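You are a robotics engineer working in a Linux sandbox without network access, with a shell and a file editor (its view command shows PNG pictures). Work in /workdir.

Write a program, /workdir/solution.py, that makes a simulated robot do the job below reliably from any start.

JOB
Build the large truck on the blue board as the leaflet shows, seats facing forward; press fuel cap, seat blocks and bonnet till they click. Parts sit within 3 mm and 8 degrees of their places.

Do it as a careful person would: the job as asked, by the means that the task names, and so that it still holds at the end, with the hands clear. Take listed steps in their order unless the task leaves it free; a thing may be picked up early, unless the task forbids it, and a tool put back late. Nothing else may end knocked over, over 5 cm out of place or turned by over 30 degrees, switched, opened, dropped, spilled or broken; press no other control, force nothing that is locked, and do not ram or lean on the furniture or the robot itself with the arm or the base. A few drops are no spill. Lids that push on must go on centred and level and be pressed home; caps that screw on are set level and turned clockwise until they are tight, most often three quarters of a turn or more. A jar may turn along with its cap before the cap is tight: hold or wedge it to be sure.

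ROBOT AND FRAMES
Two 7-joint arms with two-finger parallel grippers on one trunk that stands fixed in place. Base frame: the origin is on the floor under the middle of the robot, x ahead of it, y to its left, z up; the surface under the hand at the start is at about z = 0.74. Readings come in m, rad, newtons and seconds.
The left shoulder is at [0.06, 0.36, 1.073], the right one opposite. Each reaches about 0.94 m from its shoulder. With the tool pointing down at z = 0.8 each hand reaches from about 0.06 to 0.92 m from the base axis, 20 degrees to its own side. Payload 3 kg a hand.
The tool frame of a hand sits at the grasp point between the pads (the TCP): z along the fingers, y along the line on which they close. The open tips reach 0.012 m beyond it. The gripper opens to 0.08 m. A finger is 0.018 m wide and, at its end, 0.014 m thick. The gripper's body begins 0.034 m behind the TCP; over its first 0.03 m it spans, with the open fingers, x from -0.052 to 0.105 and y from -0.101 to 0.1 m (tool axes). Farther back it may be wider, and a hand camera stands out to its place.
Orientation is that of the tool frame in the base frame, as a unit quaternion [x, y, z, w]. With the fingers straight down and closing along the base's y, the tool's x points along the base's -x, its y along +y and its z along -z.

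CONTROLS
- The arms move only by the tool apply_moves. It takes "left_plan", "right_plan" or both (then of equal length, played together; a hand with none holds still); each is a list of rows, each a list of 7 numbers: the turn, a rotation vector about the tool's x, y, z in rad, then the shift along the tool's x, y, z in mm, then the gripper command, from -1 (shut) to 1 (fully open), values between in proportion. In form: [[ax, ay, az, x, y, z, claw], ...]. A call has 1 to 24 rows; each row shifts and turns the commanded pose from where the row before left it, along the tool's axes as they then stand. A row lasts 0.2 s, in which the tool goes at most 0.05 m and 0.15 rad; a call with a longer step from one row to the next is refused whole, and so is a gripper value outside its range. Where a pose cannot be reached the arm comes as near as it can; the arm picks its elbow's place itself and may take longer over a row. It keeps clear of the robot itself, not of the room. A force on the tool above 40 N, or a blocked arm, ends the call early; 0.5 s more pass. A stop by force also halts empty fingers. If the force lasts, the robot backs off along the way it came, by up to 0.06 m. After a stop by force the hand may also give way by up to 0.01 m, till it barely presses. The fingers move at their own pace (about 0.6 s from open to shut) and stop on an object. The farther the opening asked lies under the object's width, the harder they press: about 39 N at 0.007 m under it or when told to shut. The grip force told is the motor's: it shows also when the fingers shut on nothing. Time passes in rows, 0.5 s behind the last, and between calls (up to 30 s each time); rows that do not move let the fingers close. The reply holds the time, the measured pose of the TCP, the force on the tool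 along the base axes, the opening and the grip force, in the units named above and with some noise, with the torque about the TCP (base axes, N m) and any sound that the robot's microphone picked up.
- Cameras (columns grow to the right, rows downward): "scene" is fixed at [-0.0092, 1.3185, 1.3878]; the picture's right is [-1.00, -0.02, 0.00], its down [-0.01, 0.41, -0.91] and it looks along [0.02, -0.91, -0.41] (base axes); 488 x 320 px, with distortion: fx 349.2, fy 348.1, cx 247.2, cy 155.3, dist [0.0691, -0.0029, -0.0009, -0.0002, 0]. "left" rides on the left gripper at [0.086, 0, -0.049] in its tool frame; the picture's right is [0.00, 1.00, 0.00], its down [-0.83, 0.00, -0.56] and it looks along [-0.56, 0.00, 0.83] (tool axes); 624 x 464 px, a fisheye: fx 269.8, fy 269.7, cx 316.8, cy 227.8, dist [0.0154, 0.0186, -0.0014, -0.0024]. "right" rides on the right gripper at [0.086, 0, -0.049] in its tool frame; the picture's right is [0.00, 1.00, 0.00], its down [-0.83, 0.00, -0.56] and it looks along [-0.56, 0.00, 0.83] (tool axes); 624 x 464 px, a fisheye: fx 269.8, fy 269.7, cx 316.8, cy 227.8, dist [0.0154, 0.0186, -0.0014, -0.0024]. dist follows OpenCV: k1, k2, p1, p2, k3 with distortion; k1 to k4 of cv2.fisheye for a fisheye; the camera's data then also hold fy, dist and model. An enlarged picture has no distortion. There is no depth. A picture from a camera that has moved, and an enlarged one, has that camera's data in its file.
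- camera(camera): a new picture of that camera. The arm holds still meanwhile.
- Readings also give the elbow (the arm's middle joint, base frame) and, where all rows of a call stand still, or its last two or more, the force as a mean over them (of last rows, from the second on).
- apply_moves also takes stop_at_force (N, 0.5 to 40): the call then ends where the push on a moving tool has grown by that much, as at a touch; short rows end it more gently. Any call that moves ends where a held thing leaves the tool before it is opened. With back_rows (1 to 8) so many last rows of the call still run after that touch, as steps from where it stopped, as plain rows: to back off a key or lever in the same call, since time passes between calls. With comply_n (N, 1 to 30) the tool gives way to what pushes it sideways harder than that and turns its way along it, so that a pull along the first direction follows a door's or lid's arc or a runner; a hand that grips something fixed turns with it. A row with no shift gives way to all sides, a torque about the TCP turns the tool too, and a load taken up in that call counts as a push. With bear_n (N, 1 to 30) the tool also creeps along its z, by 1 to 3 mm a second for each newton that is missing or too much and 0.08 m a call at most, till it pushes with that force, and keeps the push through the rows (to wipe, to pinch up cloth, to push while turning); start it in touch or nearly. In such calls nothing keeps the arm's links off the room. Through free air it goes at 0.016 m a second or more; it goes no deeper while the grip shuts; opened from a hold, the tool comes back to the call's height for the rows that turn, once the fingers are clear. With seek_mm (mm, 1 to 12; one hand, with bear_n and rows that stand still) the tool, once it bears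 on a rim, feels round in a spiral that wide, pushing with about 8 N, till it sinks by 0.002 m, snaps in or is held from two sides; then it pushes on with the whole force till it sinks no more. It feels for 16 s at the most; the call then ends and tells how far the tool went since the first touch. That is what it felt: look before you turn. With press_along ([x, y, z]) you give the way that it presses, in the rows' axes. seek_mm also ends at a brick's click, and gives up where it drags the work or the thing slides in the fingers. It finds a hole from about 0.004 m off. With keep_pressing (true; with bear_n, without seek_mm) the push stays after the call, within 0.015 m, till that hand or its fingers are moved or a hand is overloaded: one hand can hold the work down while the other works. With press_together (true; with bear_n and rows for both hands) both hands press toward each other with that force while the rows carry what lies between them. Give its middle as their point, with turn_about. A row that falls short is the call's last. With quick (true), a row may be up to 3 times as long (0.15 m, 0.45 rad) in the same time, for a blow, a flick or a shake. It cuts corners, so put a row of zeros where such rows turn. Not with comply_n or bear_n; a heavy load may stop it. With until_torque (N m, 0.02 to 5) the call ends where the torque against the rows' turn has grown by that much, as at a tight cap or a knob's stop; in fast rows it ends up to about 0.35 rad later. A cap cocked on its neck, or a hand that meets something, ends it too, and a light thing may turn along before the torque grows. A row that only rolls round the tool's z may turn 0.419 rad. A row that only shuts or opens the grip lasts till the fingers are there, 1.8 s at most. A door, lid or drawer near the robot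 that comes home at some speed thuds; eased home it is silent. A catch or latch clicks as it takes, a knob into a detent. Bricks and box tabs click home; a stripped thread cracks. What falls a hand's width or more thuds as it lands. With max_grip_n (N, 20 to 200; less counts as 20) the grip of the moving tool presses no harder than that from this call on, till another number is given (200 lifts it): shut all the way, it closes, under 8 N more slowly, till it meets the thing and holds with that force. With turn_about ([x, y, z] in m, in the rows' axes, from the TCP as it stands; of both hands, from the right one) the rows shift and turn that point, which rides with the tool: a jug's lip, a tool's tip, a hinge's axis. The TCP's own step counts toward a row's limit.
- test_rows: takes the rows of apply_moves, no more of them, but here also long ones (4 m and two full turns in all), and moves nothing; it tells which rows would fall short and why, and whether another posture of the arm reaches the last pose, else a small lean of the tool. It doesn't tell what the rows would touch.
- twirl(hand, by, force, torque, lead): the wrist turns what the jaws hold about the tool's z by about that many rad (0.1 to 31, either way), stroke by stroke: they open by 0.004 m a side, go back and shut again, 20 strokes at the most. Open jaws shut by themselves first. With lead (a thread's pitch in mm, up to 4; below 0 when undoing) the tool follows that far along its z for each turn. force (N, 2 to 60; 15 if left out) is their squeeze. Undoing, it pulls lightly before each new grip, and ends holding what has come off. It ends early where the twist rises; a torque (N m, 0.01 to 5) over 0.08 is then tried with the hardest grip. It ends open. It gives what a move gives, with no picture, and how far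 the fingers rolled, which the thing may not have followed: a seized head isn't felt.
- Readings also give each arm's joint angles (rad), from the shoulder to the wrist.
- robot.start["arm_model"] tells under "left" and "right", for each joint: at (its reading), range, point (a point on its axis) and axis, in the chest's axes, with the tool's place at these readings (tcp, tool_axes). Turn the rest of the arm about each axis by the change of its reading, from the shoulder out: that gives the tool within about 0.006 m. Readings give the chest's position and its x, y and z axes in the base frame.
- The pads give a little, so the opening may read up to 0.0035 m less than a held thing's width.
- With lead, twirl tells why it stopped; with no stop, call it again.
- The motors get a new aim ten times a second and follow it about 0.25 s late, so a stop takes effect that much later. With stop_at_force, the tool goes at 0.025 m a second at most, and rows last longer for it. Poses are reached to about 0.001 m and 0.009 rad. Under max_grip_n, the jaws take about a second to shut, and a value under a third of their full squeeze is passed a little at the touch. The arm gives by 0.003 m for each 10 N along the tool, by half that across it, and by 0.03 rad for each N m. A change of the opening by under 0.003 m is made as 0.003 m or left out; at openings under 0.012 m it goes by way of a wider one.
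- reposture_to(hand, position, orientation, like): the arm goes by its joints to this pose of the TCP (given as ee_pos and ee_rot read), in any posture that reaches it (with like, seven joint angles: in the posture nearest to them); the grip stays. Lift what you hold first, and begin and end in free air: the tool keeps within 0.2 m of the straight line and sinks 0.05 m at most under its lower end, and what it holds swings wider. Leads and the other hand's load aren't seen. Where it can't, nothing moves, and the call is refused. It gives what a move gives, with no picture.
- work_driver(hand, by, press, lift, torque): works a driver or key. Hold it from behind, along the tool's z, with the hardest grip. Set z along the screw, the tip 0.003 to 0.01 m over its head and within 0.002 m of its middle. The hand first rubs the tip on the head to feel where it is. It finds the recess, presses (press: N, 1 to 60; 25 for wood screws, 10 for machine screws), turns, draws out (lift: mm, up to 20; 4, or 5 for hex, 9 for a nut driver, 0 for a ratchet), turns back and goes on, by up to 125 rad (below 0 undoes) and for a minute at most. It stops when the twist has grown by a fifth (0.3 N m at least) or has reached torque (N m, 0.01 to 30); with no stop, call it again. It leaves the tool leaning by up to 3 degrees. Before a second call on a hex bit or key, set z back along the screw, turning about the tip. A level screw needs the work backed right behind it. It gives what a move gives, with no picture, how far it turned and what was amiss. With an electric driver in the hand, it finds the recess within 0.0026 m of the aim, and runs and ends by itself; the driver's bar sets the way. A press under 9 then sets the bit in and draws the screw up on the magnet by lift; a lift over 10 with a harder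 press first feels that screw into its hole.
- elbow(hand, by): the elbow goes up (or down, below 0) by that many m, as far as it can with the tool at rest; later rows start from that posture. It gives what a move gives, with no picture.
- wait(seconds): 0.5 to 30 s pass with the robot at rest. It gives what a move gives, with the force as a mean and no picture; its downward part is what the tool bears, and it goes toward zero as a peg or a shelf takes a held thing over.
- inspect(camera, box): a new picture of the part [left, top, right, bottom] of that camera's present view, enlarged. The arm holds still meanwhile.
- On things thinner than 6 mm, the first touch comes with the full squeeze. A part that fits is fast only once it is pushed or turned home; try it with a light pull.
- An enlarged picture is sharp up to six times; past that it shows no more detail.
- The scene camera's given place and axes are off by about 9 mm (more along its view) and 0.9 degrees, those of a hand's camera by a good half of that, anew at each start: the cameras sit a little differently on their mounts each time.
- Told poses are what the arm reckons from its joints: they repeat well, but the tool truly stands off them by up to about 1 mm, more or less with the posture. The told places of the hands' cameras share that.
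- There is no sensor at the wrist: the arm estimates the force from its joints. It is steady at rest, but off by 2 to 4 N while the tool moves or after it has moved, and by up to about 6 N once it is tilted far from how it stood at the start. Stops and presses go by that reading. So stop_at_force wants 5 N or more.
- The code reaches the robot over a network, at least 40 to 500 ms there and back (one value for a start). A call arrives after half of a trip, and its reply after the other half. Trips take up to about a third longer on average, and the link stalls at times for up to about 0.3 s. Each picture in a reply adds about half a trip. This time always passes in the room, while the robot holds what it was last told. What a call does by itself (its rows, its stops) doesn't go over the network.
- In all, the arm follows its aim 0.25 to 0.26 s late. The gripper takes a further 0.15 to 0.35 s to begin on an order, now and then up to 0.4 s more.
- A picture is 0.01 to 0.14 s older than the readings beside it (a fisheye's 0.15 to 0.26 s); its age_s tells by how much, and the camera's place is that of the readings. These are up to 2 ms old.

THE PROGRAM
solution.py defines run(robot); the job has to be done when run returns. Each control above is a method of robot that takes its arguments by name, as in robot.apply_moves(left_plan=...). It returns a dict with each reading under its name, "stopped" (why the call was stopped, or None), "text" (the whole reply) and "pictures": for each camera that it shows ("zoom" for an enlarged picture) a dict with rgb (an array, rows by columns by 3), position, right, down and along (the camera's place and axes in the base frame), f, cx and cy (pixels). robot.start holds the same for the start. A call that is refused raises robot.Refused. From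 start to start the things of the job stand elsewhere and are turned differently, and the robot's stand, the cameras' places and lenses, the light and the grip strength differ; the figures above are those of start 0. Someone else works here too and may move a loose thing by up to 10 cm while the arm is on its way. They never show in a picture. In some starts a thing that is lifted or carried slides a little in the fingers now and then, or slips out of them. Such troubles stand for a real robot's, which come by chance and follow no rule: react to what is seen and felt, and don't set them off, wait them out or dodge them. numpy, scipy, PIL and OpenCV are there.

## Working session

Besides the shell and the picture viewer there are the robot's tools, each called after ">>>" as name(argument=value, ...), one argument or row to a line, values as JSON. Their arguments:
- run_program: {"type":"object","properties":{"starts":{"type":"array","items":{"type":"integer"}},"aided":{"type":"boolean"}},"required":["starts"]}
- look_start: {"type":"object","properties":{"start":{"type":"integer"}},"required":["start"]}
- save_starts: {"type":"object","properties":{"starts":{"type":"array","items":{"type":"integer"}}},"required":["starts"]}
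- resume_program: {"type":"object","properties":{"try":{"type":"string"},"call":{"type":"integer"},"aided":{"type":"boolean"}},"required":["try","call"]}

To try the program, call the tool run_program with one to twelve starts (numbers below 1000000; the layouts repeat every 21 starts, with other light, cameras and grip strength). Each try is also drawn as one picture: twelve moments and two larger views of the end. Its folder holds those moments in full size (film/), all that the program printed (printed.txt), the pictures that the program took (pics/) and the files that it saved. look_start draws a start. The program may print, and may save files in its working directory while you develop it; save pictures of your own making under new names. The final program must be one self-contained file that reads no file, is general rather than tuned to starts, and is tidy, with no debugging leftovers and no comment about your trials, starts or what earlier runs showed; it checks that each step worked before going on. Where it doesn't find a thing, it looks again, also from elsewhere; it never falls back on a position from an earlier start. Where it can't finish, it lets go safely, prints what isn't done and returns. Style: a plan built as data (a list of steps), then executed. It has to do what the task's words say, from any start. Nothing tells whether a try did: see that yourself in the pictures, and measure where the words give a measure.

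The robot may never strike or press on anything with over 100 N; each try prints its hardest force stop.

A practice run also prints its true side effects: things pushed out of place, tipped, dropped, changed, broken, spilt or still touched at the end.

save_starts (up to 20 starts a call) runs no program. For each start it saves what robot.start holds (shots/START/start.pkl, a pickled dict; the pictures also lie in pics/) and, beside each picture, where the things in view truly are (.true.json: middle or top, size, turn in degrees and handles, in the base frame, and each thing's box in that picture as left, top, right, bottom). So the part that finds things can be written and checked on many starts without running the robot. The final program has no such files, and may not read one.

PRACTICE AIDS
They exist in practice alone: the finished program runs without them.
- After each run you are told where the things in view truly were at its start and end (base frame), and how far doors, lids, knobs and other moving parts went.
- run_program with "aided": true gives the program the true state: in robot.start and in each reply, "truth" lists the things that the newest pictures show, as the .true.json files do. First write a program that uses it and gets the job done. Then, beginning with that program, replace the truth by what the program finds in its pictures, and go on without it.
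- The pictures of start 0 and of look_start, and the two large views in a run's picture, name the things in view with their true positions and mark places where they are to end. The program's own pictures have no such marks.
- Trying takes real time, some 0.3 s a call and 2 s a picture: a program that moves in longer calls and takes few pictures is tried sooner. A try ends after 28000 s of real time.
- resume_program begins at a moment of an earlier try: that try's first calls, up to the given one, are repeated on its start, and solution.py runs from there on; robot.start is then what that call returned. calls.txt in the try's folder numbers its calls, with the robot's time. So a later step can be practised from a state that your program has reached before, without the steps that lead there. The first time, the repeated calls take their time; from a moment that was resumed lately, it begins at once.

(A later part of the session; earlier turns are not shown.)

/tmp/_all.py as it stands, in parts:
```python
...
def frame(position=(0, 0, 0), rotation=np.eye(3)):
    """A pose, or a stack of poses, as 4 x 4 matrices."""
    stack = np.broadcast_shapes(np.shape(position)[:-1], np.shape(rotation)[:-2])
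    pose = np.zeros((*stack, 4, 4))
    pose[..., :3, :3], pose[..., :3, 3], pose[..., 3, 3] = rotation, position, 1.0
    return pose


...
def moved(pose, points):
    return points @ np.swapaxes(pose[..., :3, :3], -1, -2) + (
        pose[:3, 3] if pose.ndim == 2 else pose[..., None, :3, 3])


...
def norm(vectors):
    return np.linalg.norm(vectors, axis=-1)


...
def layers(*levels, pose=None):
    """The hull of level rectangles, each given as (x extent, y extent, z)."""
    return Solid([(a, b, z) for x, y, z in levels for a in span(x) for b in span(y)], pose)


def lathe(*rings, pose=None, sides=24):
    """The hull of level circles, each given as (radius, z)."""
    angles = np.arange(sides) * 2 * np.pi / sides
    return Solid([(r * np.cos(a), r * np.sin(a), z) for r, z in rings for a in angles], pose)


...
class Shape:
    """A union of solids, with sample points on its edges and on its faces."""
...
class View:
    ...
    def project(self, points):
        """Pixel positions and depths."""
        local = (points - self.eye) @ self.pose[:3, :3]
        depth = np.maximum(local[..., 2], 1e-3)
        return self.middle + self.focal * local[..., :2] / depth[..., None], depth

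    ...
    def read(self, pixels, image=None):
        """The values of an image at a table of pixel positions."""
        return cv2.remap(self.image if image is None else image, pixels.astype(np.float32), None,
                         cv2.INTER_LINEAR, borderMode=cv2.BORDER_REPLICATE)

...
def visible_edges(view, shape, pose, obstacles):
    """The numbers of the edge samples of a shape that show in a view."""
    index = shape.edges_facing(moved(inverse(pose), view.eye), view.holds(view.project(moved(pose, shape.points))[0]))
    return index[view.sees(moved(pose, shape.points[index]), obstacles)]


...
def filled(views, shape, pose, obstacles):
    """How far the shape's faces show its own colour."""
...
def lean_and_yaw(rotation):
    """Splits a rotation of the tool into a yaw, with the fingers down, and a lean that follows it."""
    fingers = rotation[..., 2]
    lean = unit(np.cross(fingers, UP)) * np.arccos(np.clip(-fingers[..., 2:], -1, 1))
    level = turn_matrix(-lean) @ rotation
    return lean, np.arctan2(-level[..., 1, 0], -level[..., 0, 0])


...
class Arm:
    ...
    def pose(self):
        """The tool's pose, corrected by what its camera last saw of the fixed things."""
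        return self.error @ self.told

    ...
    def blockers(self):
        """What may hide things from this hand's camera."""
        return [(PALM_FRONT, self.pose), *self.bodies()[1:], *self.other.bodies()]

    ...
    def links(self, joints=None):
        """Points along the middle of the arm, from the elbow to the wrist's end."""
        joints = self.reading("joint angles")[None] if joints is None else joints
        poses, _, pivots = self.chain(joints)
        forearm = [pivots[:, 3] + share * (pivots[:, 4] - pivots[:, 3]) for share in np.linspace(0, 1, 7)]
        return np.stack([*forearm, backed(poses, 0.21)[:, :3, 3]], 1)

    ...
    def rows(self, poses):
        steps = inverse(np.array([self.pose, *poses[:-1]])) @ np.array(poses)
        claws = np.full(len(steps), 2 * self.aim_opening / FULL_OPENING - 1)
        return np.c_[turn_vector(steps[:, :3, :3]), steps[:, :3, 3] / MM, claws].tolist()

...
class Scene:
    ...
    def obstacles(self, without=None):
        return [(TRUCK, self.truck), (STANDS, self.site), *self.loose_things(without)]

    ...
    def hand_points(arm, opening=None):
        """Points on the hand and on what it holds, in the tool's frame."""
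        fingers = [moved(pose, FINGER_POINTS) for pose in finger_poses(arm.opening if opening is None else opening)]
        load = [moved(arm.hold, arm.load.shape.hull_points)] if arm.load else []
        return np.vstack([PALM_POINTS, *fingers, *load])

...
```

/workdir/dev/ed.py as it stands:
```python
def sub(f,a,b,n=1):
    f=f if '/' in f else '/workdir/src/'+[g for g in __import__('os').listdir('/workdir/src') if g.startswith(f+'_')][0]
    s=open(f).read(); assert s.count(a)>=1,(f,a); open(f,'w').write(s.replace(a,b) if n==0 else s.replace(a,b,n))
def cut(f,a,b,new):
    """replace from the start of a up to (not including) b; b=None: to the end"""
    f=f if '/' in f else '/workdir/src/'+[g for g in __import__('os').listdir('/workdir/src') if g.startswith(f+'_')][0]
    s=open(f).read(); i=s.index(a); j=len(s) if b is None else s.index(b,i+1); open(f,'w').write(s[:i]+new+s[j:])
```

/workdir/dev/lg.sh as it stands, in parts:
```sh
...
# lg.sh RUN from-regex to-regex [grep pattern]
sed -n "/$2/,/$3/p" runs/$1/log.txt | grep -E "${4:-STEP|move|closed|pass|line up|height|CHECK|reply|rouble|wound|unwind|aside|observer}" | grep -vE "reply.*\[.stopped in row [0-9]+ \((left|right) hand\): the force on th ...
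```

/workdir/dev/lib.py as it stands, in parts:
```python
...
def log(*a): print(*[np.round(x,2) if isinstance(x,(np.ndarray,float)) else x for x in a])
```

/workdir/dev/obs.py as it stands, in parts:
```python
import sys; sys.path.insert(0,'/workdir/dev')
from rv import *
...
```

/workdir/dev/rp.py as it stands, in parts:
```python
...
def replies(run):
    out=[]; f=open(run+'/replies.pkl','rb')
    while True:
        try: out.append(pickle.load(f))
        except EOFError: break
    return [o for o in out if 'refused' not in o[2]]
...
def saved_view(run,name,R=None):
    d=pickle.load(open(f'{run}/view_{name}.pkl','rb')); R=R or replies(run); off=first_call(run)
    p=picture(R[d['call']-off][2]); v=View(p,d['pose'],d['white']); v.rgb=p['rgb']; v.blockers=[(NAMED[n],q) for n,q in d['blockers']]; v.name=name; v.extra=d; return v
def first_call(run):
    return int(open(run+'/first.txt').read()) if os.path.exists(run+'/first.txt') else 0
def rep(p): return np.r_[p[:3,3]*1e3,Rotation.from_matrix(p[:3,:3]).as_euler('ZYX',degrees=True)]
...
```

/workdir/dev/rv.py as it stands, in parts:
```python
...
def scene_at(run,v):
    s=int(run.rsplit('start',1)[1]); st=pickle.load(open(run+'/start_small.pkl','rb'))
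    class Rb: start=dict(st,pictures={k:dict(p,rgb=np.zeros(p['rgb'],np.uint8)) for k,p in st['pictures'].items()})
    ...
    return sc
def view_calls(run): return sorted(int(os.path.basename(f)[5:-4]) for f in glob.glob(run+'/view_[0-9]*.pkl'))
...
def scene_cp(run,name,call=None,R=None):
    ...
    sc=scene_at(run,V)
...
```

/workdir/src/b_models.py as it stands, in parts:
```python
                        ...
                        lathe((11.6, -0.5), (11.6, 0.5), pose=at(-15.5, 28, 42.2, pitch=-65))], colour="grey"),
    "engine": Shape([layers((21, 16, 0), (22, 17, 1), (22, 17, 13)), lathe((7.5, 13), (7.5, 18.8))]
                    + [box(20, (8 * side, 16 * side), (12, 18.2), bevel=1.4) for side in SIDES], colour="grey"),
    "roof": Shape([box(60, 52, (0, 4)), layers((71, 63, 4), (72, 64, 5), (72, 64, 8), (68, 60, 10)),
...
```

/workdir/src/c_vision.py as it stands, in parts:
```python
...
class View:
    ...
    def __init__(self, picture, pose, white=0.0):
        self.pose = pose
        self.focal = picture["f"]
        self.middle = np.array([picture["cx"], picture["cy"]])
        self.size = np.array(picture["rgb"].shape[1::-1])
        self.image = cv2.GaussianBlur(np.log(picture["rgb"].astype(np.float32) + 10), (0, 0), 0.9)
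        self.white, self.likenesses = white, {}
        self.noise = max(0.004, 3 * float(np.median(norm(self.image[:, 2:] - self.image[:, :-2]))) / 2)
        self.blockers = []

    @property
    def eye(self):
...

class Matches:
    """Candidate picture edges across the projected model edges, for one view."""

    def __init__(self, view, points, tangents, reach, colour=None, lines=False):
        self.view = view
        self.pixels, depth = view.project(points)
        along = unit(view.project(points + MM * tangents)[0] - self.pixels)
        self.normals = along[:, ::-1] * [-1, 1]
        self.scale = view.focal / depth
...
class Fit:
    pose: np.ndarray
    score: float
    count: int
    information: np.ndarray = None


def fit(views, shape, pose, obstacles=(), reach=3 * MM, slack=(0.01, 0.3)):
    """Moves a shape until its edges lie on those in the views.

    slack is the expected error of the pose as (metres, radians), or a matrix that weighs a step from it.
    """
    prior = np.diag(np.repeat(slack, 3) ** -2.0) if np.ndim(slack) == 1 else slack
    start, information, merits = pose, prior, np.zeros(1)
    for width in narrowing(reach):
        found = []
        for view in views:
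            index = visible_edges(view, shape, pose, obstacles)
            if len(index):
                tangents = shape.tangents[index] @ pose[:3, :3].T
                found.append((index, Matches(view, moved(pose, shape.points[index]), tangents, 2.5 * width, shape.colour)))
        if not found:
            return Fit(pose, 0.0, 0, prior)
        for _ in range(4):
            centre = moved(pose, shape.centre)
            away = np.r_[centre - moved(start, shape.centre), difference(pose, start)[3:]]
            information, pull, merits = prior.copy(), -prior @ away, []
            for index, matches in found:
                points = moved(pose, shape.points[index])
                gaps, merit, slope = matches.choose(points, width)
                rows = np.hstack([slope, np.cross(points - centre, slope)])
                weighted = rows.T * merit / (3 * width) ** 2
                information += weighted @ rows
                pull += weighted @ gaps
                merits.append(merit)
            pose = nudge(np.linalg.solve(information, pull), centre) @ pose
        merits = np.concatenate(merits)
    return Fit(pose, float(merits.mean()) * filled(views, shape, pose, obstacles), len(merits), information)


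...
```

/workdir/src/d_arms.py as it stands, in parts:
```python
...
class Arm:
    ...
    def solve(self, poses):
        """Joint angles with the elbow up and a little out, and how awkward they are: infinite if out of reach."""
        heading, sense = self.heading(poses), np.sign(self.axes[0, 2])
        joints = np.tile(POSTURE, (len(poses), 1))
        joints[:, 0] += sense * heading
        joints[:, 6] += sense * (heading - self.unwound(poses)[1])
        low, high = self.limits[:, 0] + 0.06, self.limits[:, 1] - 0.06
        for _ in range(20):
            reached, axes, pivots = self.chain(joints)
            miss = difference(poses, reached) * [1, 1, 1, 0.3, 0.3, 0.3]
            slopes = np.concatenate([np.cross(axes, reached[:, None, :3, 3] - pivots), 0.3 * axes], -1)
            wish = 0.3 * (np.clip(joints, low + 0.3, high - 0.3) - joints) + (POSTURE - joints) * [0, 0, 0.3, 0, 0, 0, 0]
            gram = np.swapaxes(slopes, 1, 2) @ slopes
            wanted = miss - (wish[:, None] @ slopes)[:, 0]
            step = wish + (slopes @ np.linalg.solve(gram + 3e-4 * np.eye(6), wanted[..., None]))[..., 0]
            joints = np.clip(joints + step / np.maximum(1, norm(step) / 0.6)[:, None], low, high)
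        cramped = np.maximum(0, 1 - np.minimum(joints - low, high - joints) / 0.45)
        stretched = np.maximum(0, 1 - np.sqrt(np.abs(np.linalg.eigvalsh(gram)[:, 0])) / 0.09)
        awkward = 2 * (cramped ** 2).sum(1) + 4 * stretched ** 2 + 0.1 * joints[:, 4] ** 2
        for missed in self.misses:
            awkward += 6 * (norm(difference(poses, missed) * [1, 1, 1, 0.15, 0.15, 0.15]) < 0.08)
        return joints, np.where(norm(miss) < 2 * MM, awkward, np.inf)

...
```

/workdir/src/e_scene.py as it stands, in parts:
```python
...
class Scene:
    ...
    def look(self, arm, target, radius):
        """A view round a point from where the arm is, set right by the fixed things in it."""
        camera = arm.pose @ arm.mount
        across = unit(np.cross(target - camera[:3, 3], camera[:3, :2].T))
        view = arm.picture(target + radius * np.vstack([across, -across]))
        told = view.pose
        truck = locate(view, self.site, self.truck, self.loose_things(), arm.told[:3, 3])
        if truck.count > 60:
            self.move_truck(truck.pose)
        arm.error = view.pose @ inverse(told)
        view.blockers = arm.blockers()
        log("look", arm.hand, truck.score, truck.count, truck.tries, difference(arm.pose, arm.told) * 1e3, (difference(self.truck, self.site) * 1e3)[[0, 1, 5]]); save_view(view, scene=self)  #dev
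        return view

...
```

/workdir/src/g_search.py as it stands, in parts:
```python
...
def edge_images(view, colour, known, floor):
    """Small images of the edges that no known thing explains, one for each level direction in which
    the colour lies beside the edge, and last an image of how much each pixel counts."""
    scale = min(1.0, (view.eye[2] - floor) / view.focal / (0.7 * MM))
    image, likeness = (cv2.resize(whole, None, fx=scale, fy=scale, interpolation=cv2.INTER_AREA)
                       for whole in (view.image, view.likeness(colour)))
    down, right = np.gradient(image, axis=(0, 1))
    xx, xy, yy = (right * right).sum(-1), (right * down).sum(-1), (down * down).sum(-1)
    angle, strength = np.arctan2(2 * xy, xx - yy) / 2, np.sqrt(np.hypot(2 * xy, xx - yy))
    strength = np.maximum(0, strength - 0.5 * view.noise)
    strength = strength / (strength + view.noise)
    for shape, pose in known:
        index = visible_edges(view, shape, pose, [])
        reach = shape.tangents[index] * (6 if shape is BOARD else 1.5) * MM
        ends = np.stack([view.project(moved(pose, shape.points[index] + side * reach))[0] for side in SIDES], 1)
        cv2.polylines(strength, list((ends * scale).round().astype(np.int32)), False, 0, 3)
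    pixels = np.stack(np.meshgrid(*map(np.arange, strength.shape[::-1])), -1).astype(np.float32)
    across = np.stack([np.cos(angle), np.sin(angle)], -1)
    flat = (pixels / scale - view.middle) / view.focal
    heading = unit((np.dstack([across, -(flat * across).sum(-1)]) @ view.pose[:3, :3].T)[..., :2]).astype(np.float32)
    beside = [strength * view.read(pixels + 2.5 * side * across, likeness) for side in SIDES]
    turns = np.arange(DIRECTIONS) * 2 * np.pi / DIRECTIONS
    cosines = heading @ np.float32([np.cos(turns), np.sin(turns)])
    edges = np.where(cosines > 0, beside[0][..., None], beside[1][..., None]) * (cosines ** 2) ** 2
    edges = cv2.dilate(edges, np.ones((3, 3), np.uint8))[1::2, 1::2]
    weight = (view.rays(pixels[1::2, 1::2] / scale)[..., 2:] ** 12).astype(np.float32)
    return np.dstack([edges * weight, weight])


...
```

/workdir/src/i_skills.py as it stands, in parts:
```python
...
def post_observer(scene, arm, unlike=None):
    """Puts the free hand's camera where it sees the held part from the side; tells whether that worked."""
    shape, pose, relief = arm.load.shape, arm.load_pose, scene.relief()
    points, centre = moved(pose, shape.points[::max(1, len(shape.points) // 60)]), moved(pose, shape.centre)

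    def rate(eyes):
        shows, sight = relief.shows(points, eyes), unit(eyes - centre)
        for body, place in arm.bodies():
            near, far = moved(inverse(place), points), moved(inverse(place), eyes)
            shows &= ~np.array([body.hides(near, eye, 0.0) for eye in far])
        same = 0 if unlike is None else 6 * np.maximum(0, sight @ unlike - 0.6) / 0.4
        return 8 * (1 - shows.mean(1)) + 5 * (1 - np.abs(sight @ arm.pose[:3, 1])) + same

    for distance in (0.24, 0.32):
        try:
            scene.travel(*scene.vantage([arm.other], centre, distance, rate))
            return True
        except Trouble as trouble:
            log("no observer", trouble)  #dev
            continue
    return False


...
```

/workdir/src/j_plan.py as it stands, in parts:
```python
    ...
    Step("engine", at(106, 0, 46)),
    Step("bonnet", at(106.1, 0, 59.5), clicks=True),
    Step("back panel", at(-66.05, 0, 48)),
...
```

View /tmp/a.png

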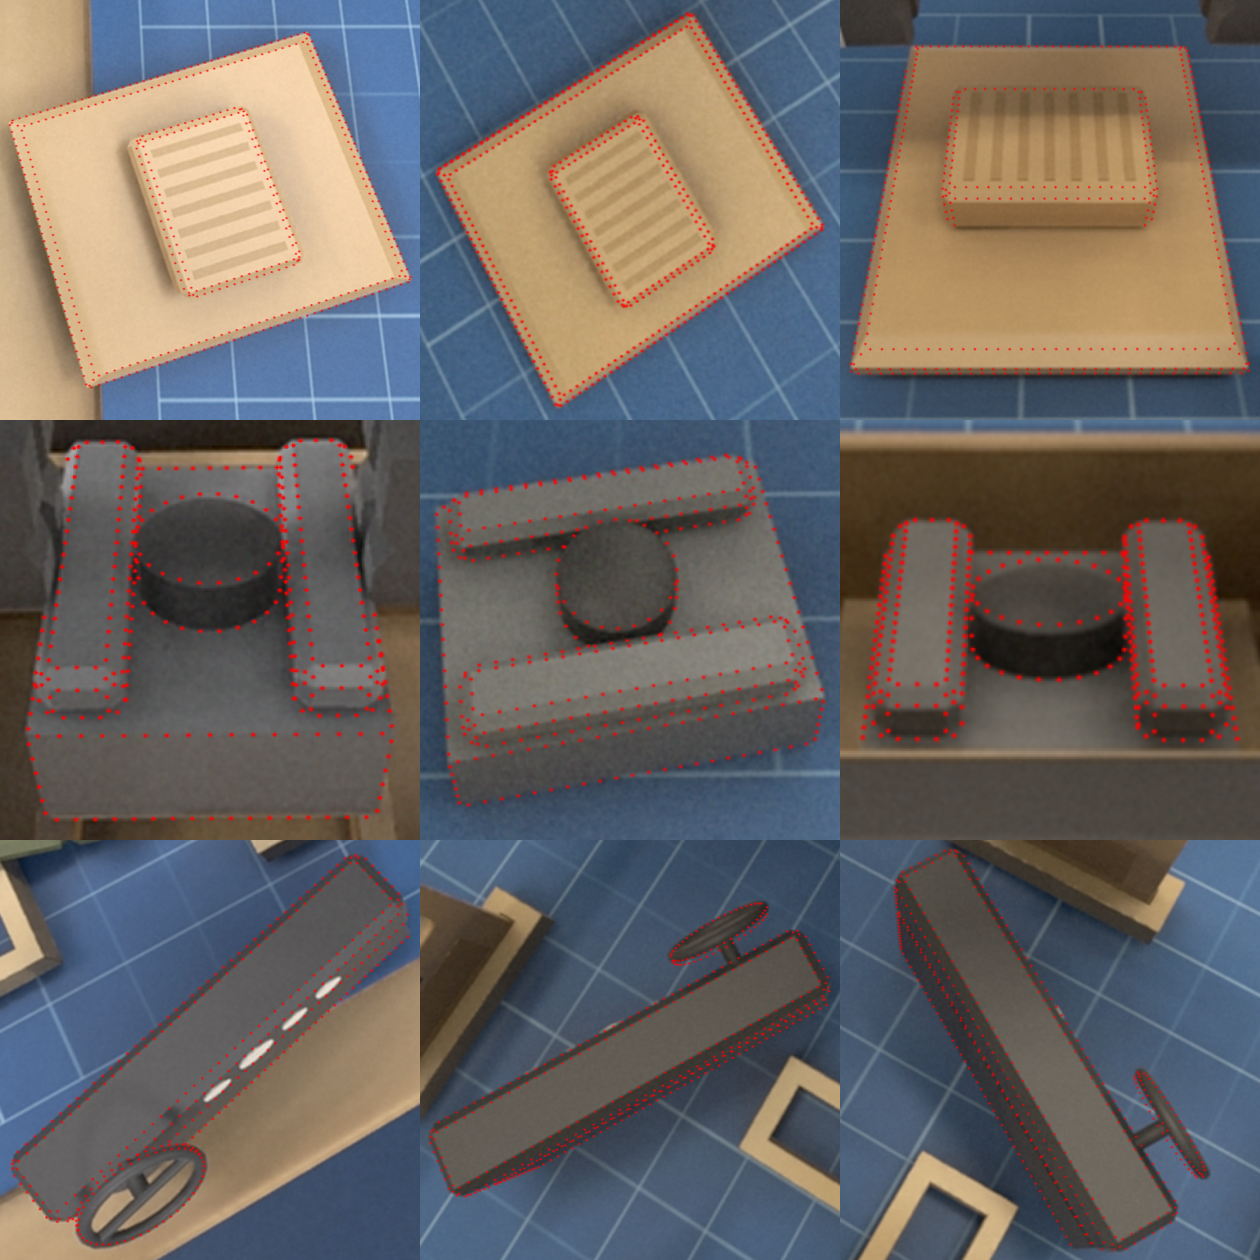

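```bash
cd /workdir && export OMP_NUM_THREADS=1 OPENBLAS_NUM_THREADS=1 && grep -n "no observer" runs/019_start*/log.txt | cut -c1-120; cat > /tmp/x.py <<'E'
import sys; sys.path.insert(0,'/workdir/dev')
from rv import *
import re
for run in ('runs/019_start1','runs/019_start0'):
    R=replies(run); C=view_calls(run)
    for c in sorted({int(re.match(r'\[(\d+)',l).group(1)) for l in open(run+'/log.txt') if 'no observer' in l}):
        print(run,c)
        for i in range(c-3,c+3):
            n,kw,r=R[i]; h=next((k[:-5] for k in kw if k.endswith('_plan')),None)
            if h:
                T=frame(r[h+'_ee_pos'],Rotation.from_quat(r[h+'_ee_rot']).as_matrix()); le,ya=lean_and_yaw(T[:3,:3])
                print('   ',i,h,len(kw[h+'_plan']),np.round(T[:3,3]*1e3),round(np.degrees(norm(le))),round(np.degrees(ya)),[l[l.find('row'):][:100] for l in r['text'].splitlines() if 'out of reach' in l],str(r['stopped'])[:60])
E
python3 /tmp/x.py | head -90
```

```text
runs/019_start0/log.txt:150:[176 385s] no observer no camera gets a view of the place
runs/019_start0/log.txt:200:[244 531s] no observer no camera gets a view of the place
runs/019_start0/log.txt:320:[402 842s] no observer no camera gets a view of the place
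runs/019_start0/log.txt:346:[421 879s] no observer no camera gets a view of the place
runs/019_start0/log.txt:423:[535 1136s] no observer the left hand has no clear way
runs/019_start0/log.txt:496:[607 1264s] no observer no camera gets a view of the place
runs/019_start0/log.txt:554:[671 1391s] no observer no camera gets a view of the place
runs/019_start0/log.txt:651:[784 1630s] no observer no camera gets a view of the place
runs/019_start0/log.txt:652:[784 1630s] no observer no camera gets a view of the place
runs/019_start0/log.txt:673:[798 1665s] no observer no camera gets a view of the place
runs/019_start0/log.txt:674:[798 1665s] no observer no camera gets a view of the place
runs/019_start0/log.txt:929:[1048 2177s] no observer the left hand has no clear way
runs/019_start0/log.txt:931:[1049 2178s] no observer the left hand has no clear way
runs/019_start1/log.txt:47:[69 177s] no observer no camera gets a view of the place
runs/019_start1/log.txt:106:[120 272s] no observer no camera gets a view of the place
runs/019_start1/log.txt:139:[154 349s] no observer no camera gets a view of the place
runs/019_start1/log.txt:169:[191 429s] no observer no camera gets a view of the place
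runs/019_start1/log.txt:170:[191 429s] no observer the right hand has no clear way
runs/019_start1/log.txt:196:[215 473s] no observer no camera gets a view of the place
runs/019_start1/log.txt:198:[216 477s] no observer the right hand has no clear way
runs/019_start1/log.txt:224:[240 526s] no observer no camera gets a view of the place
runs/019_start1/log.txt:301:[318 707s] no observer the right hand has no clear way
runs/019_start1/log.txt:303:[319 708s] no observer the right hand has no clear way
runs/019_start1/log.txt:336:[363 808s] no observer no camera gets a view of the place
runs/019_start1/log.txt:365:[382 854s] no observer no camera gets a view of the place
runs/019_start1/log.txt:515:[578 1281s] no observer no camera gets a view of the place
runs/019_start1/log.txt:545:[607 1344s] no observer no camera gets a view of the place
runs/019_start1/log.txt:573:[636 1403s] no observer no camera gets a view of the place
runs/019_start1/log.txt:655:[728 1585s] no observer no camera gets a view of the place
runs/019_start1/log.txt:656:[728 1585s] no observer the right hand has no clear way
runs/019_start1/log.txt:677:[742 1623s] no observer no camera gets a view of the place
runs/019_start1/log.txt:678:[742 1623s] no observer the right hand has no clear way
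runs/019_start1/log.txt:691:[751 1662s] no observer no camera gets a view of the place
runs/019_start1/log.txt:722:[787 1738s] no observer the right hand has no clear way
runs/019_start1/log.txt:723:[787 1738s] no observer the right hand has no clear way
runs/019_start1 69
    66 right 3 [268.  27. 787.] 0 -108 [] None
    67 right 22 [415. 154. 862.] 0 120 [] None
    68 right 3 [414. 153. 852.] 0 120 [] None
    69 right 1 [414. 154. 848.] 0 120 [] None
    70 left 21 [413. 346. 980.] 35 -90 [] None
runs/019_start1 120
    118 right 10 [493.  97. 802.] 1 89 [] stopped in row 7 (right hand): the force on the tool changed
    119 right 10 [493.  98. 802.] 1 89 [] stopped in row 7 (right hand): the force on the tool changed
    120 right 4 [493.  98. 817.] 1 89 [] None
    121 left 13 [658. 197. 946.] 35 -150 [] None
runs/019_start1 154
    151 left 3 [ 508. -142.  798.] 16 -111 [] None
    152 left 11 [437.  94. 873.] 15 -90 [] None
    153 left 3 [438.  94. 854.] 15 -90 [] None
    154 left 7 [437.  94. 819.] 15 -90 [] None
    155 right 24 [536. -66. 941.] 35 120 [] None
    156 right 1 [536. -67. 941.] 35 120 [] None
runs/019_start1 191
    188 left 3 [310. -57. 798.] 15 151 [] None
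    189 left 23 [494.  39. 874.] 15 -90 [] None
    190 left 4 [492.  38. 848.] 15 -90 [] None
    191 left 6 [493.  39. 820.] 15 -90 [] None
    193 left 4 [494.  38. 810.] 16 -90 [] None
runs/019_start1 215
    212 left 4 [589.  82. 805.] 15 -2 [] None
    213 left 8 [445.  52. 855.] 15 0 [] None
    214 left 3 [445.  53. 845.] 15 0 [] None
    215 left 6 [446.  53. 817.] 15 0 [] None
    216 right 16 [ 376.  -82. 1008.] 14 57 ['row 15 (row 15: the arm would meet the other arm; short by 0.021 m and 0.052 rad)'] None
runs/019_start1 216
    213 left 8 [445.  52. 855.] 15 0 [] None
    214 left 3 [445.  53. 845.] 15 0 [] None
    215 left 6 [446.  53. 817.] 15 0 [] None
    216 right 16 [ 376.  -82. 1008.] 14 57 ['row 15 (row 15: the arm would meet the other arm; short by 0.021 m and 0.052 rad)'] None
    218 left 4 [445.  51. 807.] 16 0 [] None
runs/019_start1 240
    237 right 5 [430. 293. 850.] 1 59 [] None
    238 right 20 [467.  12. 900.] 0 180 [] None
    239 right 3 [466.  12. 879.] 0 -180 [] None
    240 right 2 [468.  12. 874.] 0 -180 [] None
    241 left 21 [468. 211. 991.] 35 -90 [] None
runs/019_start1 318
    315 left 13 [495. 112. 836.] 3 -90 [] stopped in row 5 (left hand): the force on the tool changed 
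    316 left 15 [495. 112. 836.] 3 -91 [] stopped in row 5 (left hand): the force on the tool changed 
    317 left 4 [495. 112. 848.] 3 -90 [] None
    318 right 13 [449.  -5. 942.] 33 67 ['row 11 (row 11: the arm would meet the other arm; short by 0.004 m and 0.035 rad)'] None
    319 right 6 [449.  -4. 942.] 33 67 ['row 1 (row 1: the arm would meet the other arm; short by 0.023 m and 0.087 rad)'] None
runs/019_start1 319
    316 left 15 [495. 112. 836.] 3 -91 [] stopped in row 5 (left hand): the force on the tool changed 
    317 left 4 [495. 112. 848.] 3 -90 [] None
    318 right 13 [449.  -5. 942.] 33 67 ['row 11 (row 11: the arm would meet the other arm; short by 0.004 m and 0.035 rad)'] None
    319 right 6 [449.  -4. 942.] 33 67 ['row 1 (row 1: the arm would meet the other arm; short by 0.023 m and 0.087 rad)'] None
    321 left 3 [495. 112. 839.] 3 -91 [] None
runs/019_start1 363
    360 left 3 [ 421.  699. 1068.] 0 30 [] None
    361 right 24 [438.  32. 881.] 6 38 [] None
    362 right 10 [438. 112. 874.] 15 90 [] None
    363 right 6 [439. 112. 849.] 15 90 [] None
    364 left 24 [533. 265. 974.] 35 -120 [] None
    365 left 1 [533. 265. 974.] 35 -120 [] None
runs/019_start1 382
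    380 right 13 [438. 111. 833.] 13 90 [] stopped in row 6 (right hand): the force on the tool changed
    381 right 15 [438. 111. 833.] 13 90 [] stopped in row 6 (right hand): the force on the tool changed
    382 right 4 [438. 111. 846.] 13 90 [] None
    383 left 22 [ 580.   18. 1027.] 35 150 [] None
    384 left 3 [ 581.   18. 1025.] 35 150 [] None
runs/019_start1 578
    575 left 7 [ 348. -130.  848.] 0 180 [] None
    576 left 7 [465. -45. 873.] 0 180 [] None
    577 left 3 [465. -45. 860.] 0 180 [] None
    578 left 3 [466. -45. 848.] 0 -180 [] None
    579 right 21 [ 469. -238.  974.] 35 90 [] None
runs/019_start1 607
    604 left 3 [355. 362. 827.] 30 0 [] None
    605 left 12 [466. 128. 927.] 30 0 [] None
    606 left 3 [466. 129. 912.] 30 0 [] None
    607 left 8 [466. 127. 877.] 30 0 [] None
    608 right 5 [468. -69. 993.] 35 90 [] None
runs/019_start1 636
    633 right 21 [ 420. -699. 1064.] 0 -30 [] None
    634 left 17 [468.  -4. 932.] 30 0 [] None
    635 left 4 [469.  -5. 902.] 30 0 [] None
    636 left 4 [468.  -5. 884.] 29 0 [] None
    637 right 21 [ 466. -193.  994.] 35 90 [] None
runs/019_start1 728
    725 left 4 [484. 305. 852.] 14 -90 [] None
    726 left 12 [408.  83. 952.] 15 -90 [] None
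    727 left 3 [409.  86. 937.] 15 -90 [] None
    728 left 1 [409.  84. 932.] 15 -90 [] NoneException ignored on flushing sys.stdout:
BrokenPipeError: [Errno 32] Broken pipe
```

```bash
cd /workdir && export OMP_NUM_THREADS=1 OPENBLAS_NUM_THREADS=1 && cat > /tmp/x.py <<'E'
import sys; sys.path.insert(0,'/workdir/dev')
from rv import *
for run in ('runs/019_start1','runs/019_start0'):
    R=replies(run); sc=scene_cp(run,'s0'); rows=[]
    for i,(n,kw,r) in enumerate(R):
        h=next((k[:-5] for k in kw if k.endswith('_plan')),None)
        if not h: continue
        sc.arms[0].readings.update(r); a=sc.arms[h=='right']; o=a.other
        L,OL=a.links()[0],o.links()[0]
        P,OP=moved(a.pose,sc.hand_points(a)[::5]),moved(o.pose,sc.hand_points(o)[::5])
        d=norm(L[:,None]-OL); g=[d.min()-2*LINK_RADIUS,norm(L[:,None]-OP).min()-LINK_RADIUS,norm(P[:,None]-OL).min()-LINK_RADIUS,norm(P[:,None]-OP).min()]
        rows.append((min(g[:3]),i,'meet' in r['text'],np.array(g)*1e3,np.unravel_index(d.argmin(),d.shape)))
    for g,i,m,gs,k in rows:
        if m: print('MEET',i,gs,k,[l[l.find('(row'):][:70] for l in R[i][2]['text'].splitlines() if 'meet' in l])
    print([(i,int(g*1e3)) for g,i,m,gs,k in sorted(rows,key=lambda r:r[0]) if not m][:40:3])
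E
python3 /tmp/x.py; grep -rl test_rows runs/*/calls.txt | head
```

```text
MEET 216 [126.41 161.96  59.82  69.2 ] (np.int64(7), np.int64(5)) ['(row 15: the arm would meet the other arm; short by 0.021 m and 0.052 ']
MEET 318 [ 95.28 101.85  37.14  44.38] (np.int64(7), np.int64(6)) ['(row 11: the arm would meet the other arm; short by 0.004 m and 0.035 ']
MEET 319 [ 94.92 101.43  36.79  44.14] (np.int64(7), np.int64(6)) ['(row 1: the arm would meet the other arm; short by 0.023 m and 0.087 r']
MEET 786 [122.43 157.97  56.75  45.37] (np.int64(7), np.int64(5)) ['(row 1: the arm would meet the other arm; short by 0.028 m and 0.0 rad']
[(396, 13), (325, 28), (677, 31), (321, 32), (327, 33), (392, 35), (551, 38), (383, 39), (312, 39), (316, 40), (708, 40), (118, 41), (111, 41), (168, 42)]
MEET 535 [148.62 158.09  61.96  52.47] (np.int64(7), np.int64(6)) ['(row 15: the arm would meet the other arm; short by 0.023 m and 0.105 ']
MEET 1048 [136.59 161.19  39.15  41.69] (np.int64(6), np.int64(6)) ['(row 11: the arm would meet the other arm; short by 0.008 m and 0.035 ']
MEET 1049 [136.7  160.99  39.12  41.49] (np.int64(6), np.int64(6)) ['(row 1: the arm would meet the other arm; short by 0.038 m and 0.087 r']
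[(82, 35), (80, 36), (283, 38), (286, 40), (77, 41), (1054, 42), (1055, 43), (154, 43), (494, 44), (1057, 45), (280, 46), (581, 46), (488, 47), (589, 48)]
runs/007_start0/calls.txt
```

```bash
cd /workdir && export OMP_NUM_THREADS=1 OPENBLAS_NUM_THREADS=1 && python3 - <<'E'
import sys; sys.path.insert(0,'dev')
from ed import *
sub('j','at(106.1, 0, 59.5)','at(106.1, 0, 60.5)')
sub('b','''Shape([layers((21, 16, 0), (22, 17, 1), (22, 17, 13)), lathe((7.5, 13), (7.5, 18.8))]
                    + [box(20, (8 * side, 16 * side), (12, 18.2), bevel=1.4) for side in SIDES]''','''Shape([box(22, 17, (0, 13.3)), lathe((7.5, 13.3), (7.5, 18.5))]
                    + [box(20.2, (8 * side, 16.3 * side), (12, 18.4), bevel=1.5) for side in SIDES]''')
E
cat > /tmp/x.py <<'E'
import sys; sys.path.insert(0,'/workdir/dev')
from rv import *
from collections import defaultdict
D=defaultdict(list)
for run,last in (('runs/019_start1',800),('runs/019_start0',720)):
    R=replies(run); C=[c for c in view_calls(run) if 56<c<last and c-1 in view_calls(run)]
    for c in C[::2]:
        vs=[saved_view(run,k,R) for k in (c-1,c)]; sc=scene_at(run,vs[1])
        nb=sum(p.built for p in sc.parts)
        for k,step in enumerate(PLAN):
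            if k==nb or k>nb+5: continue
            tgt=sc.truck@step.place; sh=SHAPES[step.kind]
            me=[p for p in sc.parts if p.built and p.kind==step.kind and norm(p.pose[:2,3]-tgt[:2,3])<5*MM]
            f=fit(vs,sh,tgt,sc.obstacles(me[0] if me else None),1.5*MM,slack=(MM,0.02))
            if f.count>0.25*len(sh.points): D[step.kind,bool(me)].append(f.score)
for k in sorted(D): print(k,len(D[k]),np.percentile(D[k],[0,10,50,90,100]))
E
time python3 /tmp/x.py
```

```text
('back panel', False) 15 [0.02 0.04 0.05 0.1  0.19]
('back panel', True) 8 [0.42 0.45 0.53 0.58 0.59]
('bonnet', False) 11 [0.1  0.11 0.15 0.2  0.24]
('bonnet', True) 4 [0.27 0.27 0.32 0.42 0.44]
('dashboard', False) 6 [0.   0.   0.01 0.02 0.02]
('dashboard', True) 30 [0.24 0.27 0.36 0.47 0.48]
('door', False) 43 [0.01 0.03 0.08 0.17 0.52]
('door', True) 3 [0.43 0.44 0.49 0.58 0.61]
('engine', False) 13 [0.   0.   0.   0.01 0.01]
('engine', True) 1 [0.41 0.41 0.41 0.41 0.41]
('fuel cap', True) 13 [0.39 0.43 0.51 0.56 0.64]
('roof', False) 8 [0.08 0.08 0.09 0.16 0.21]
('seat', False) 59 [0.   0.01 0.01 0.01 0.01]
('seat', True) 83 [0.27 0.32 0.42 0.5  0.57]
('seat block', False) 28 [0.03 0.06 0.13 0.19 0.24]
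('seat block', True) 60 [0.41 0.47 0.57 0.68 0.73]
('spare tyre', False) 1 [0. 0. 0. 0. 0.]
('windscreen', False) 19 [0.06 0.08 0.11 0.18 0.2 ]
('windscreen', True) 5 [0.5  0.5  0.55 0.56 0.56]
real	0m39.326s
user	0m38.738s
sys	0m0.529s
```

```bash
cd /workdir && export OMP_NUM_THREADS=1 OPENBLAS_NUM_THREADS=1 && python3 - <<'E'
import sys; sys.path.insert(0,'dev')
from ed import *
sub('c','''        self.blockers = []

''','''        self.blockers, self.fixed_edges = [], np.zeros(self.size[::-1], np.float32)

''')
sub('c','''class Matches:''','''def draw_edges(image, view, things, value):
    """Draws over the edges of (shape, pose) pairs in an image of a view, of any scale."""
    for shape, pose in things:
        index = visible_edges(view, shape, pose, [])
        reach = shape.tangents[index] * (6 if shape is BOARD else 1.5) * MM
        ends = np.stack([view.project(moved(pose, shape.points[index] + side * reach))[0] for side in SIDES], 1)
        cv2.polylines(image, list((ends * len(image) / view.size[1]).round().astype(np.int32)), False, value, 3)


class Matches:''')
sub('c','''        merits = np.concatenate(merits)
    return Fit(pose, float(merits.mean()) * filled(views, shape, pose, obstacles), len(merits), information)
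''','''    weights = 1 - 0.9 * np.concatenate([matches.view.read(matches.pixels[None], matches.view.fixed_edges)[0] for _, matches in found])
    score = np.average(np.concatenate(merits), weights=weights) * filled(views, shape, pose, obstacles)
    return Fit(pose, float(score), len(weights))
''')
sub('c','''    start, information, merits = pose, prior, np.zeros(1)
''','''    start = pose
''')
sub('c','return Fit(pose, 0.0, 0, prior)','return Fit(pose, 0.0, 0)')
sub('c','''    count: int
    information: np.ndarray = None
''','''    count: int
''')
sub('c','''    slack is the expected error of the pose as (metres, radians), or a matrix that weighs a step from it.
''','''    slack is the expected error of the pose as (metres, radians), or a matrix that weighs a step from it.
    Edges that the truck or the stands would explain as well count little toward the score.
''')
cut('g','''    for shape, pose in known:
        index''','''    pixels = np.stack(np.meshgrid''','''    draw_edges(strength, view, known, 0)
''')
sub('e','''        view.blockers = arm.blockers()
        log("look"''','''        view.blockers = arm.blockers()
        draw_edges(view.fixed_edges, view, [(TRUCK, self.truck), (STANDS, self.site)], 1)
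        log("look"''')
s=open('dev/rp.py').read()
s=s.replace("v.name=name; v.extra=d; return v","v.name=name; v.extra=d\n    if d['state']: draw_edges(v.fixed_edges,v,[(TRUCK,d['state'].get('truck',d['state']['site'])),(STANDS,d['state']['site'])],1)\n    return v")
open('dev/rp.py','w').write(s)
E
cat dev/ed.py; sed -n 28,40p src/g_search.py; time python3 /tmp/x.py
```

```text
def sub(f,a,b,n=1):
    f=f if '/' in f else '/workdir/src/'+[g for g in __import__('os').listdir('/workdir/src') if g.startswith(f+'_')][0]
    s=open(f).read(); assert s.count(a)>=1,(f,a); open(f,'w').write(s.replace(a,b) if n==0 else s.replace(a,b,n))
def cut(f,a,b,new):
    """replace from the start of a up to (not including) b; b=None: to the end"""
    f=f if '/' in f else '/workdir/src/'+[g for g in __import__('os').listdir('/workdir/src') if g.startswith(f+'_')][0]
    s=open(f).read(); i=s.index(a); j=len(s) if b is None else s.index(b,i+1); open(f,'w').write(s[:i]+new+s[j:])
    strength = np.maximum(0, strength - 0.5 * view.noise)
    strength = strength / (strength + view.noise)
    draw_edges(strength, view, known, 0)
    pixels = np.stack(np.meshgrid(*map(np.arange, strength.shape[::-1])), -1).astype(np.float32)
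    across = np.stack([np.cos(angle), np.sin(angle)], -1)
    flat = (pixels / scale - view.middle) / view.focal
    heading = unit((np.dstack([across, -(flat * across).sum(-1)]) @ view.pose[:3, :3].T)[..., :2]).astype(np.float32)
    beside = [strength * view.read(pixels + 2.5 * side * across, likeness) for side in SIDES]
    turns = np.arange(DIRECTIONS) * 2 * np.pi / DIRECTIONS
    cosines = heading @ np.float32([np.cos(turns), np.sin(turns)])
    edges = np.where(cosines > 0, beside[0][..., None], beside[1][..., None]) * (cosines ** 2) ** 2
    edges = cv2.dilate(edges, np.ones((3, 3), np.uint8))[1::2, 1::2]
    weight = (view.rays(pixels[1::2, 1::2] / scale)[..., 2:] ** 12).astype(np.float32)
('back panel', False) 15 [0.01 0.02 0.04 0.07 0.08]
('back panel', True) 8 [0.46 0.47 0.54 0.6  0.61]
('bonnet', False) 11 [0.06 0.07 0.1  0.1  0.11]
('bonnet', True) 4 [0.23 0.24 0.33 0.39 0.41]
('dashboard', False) 6 [0.   0.   0.   0.01 0.02]
('dashboard', True) 30 [0.23 0.26 0.36 0.49 0.54]
('door', False) 43 [0.01 0.01 0.04 0.16 0.54]
('door', True) 3 [0.41 0.43 0.48 0.6  0.63]
('engine', False) 13 [0. 0. 0. 0. 0.]
('engine', True) 1 [0.4 0.4 0.4 0.4 0.4]
('fuel cap', True) 13 [0.39 0.42 0.52 0.58 0.63]
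('roof', False) 8 [0.03 0.06 0.09 0.14 0.14]
('seat', False) 59 [0.   0.   0.01 0.01 0.01]
('seat', True) 83 [0.25 0.32 0.43 0.51 0.58]
('seat block', False) 28 [0.01 0.02 0.04 0.06 0.09]
('seat block', True) 60 [0.4  0.47 0.58 0.67 0.77]
('spare tyre', False) 1 [0. 0. 0. 0. 0.]
('windscreen', False) 19 [0.02 0.03 0.05 0.09 0.12]
('windscreen', True) 5 [0.49 0.49 0.53 0.55 0.55]
real	0m43.477s
user	0m42.727s
sys	0m0.685s
```

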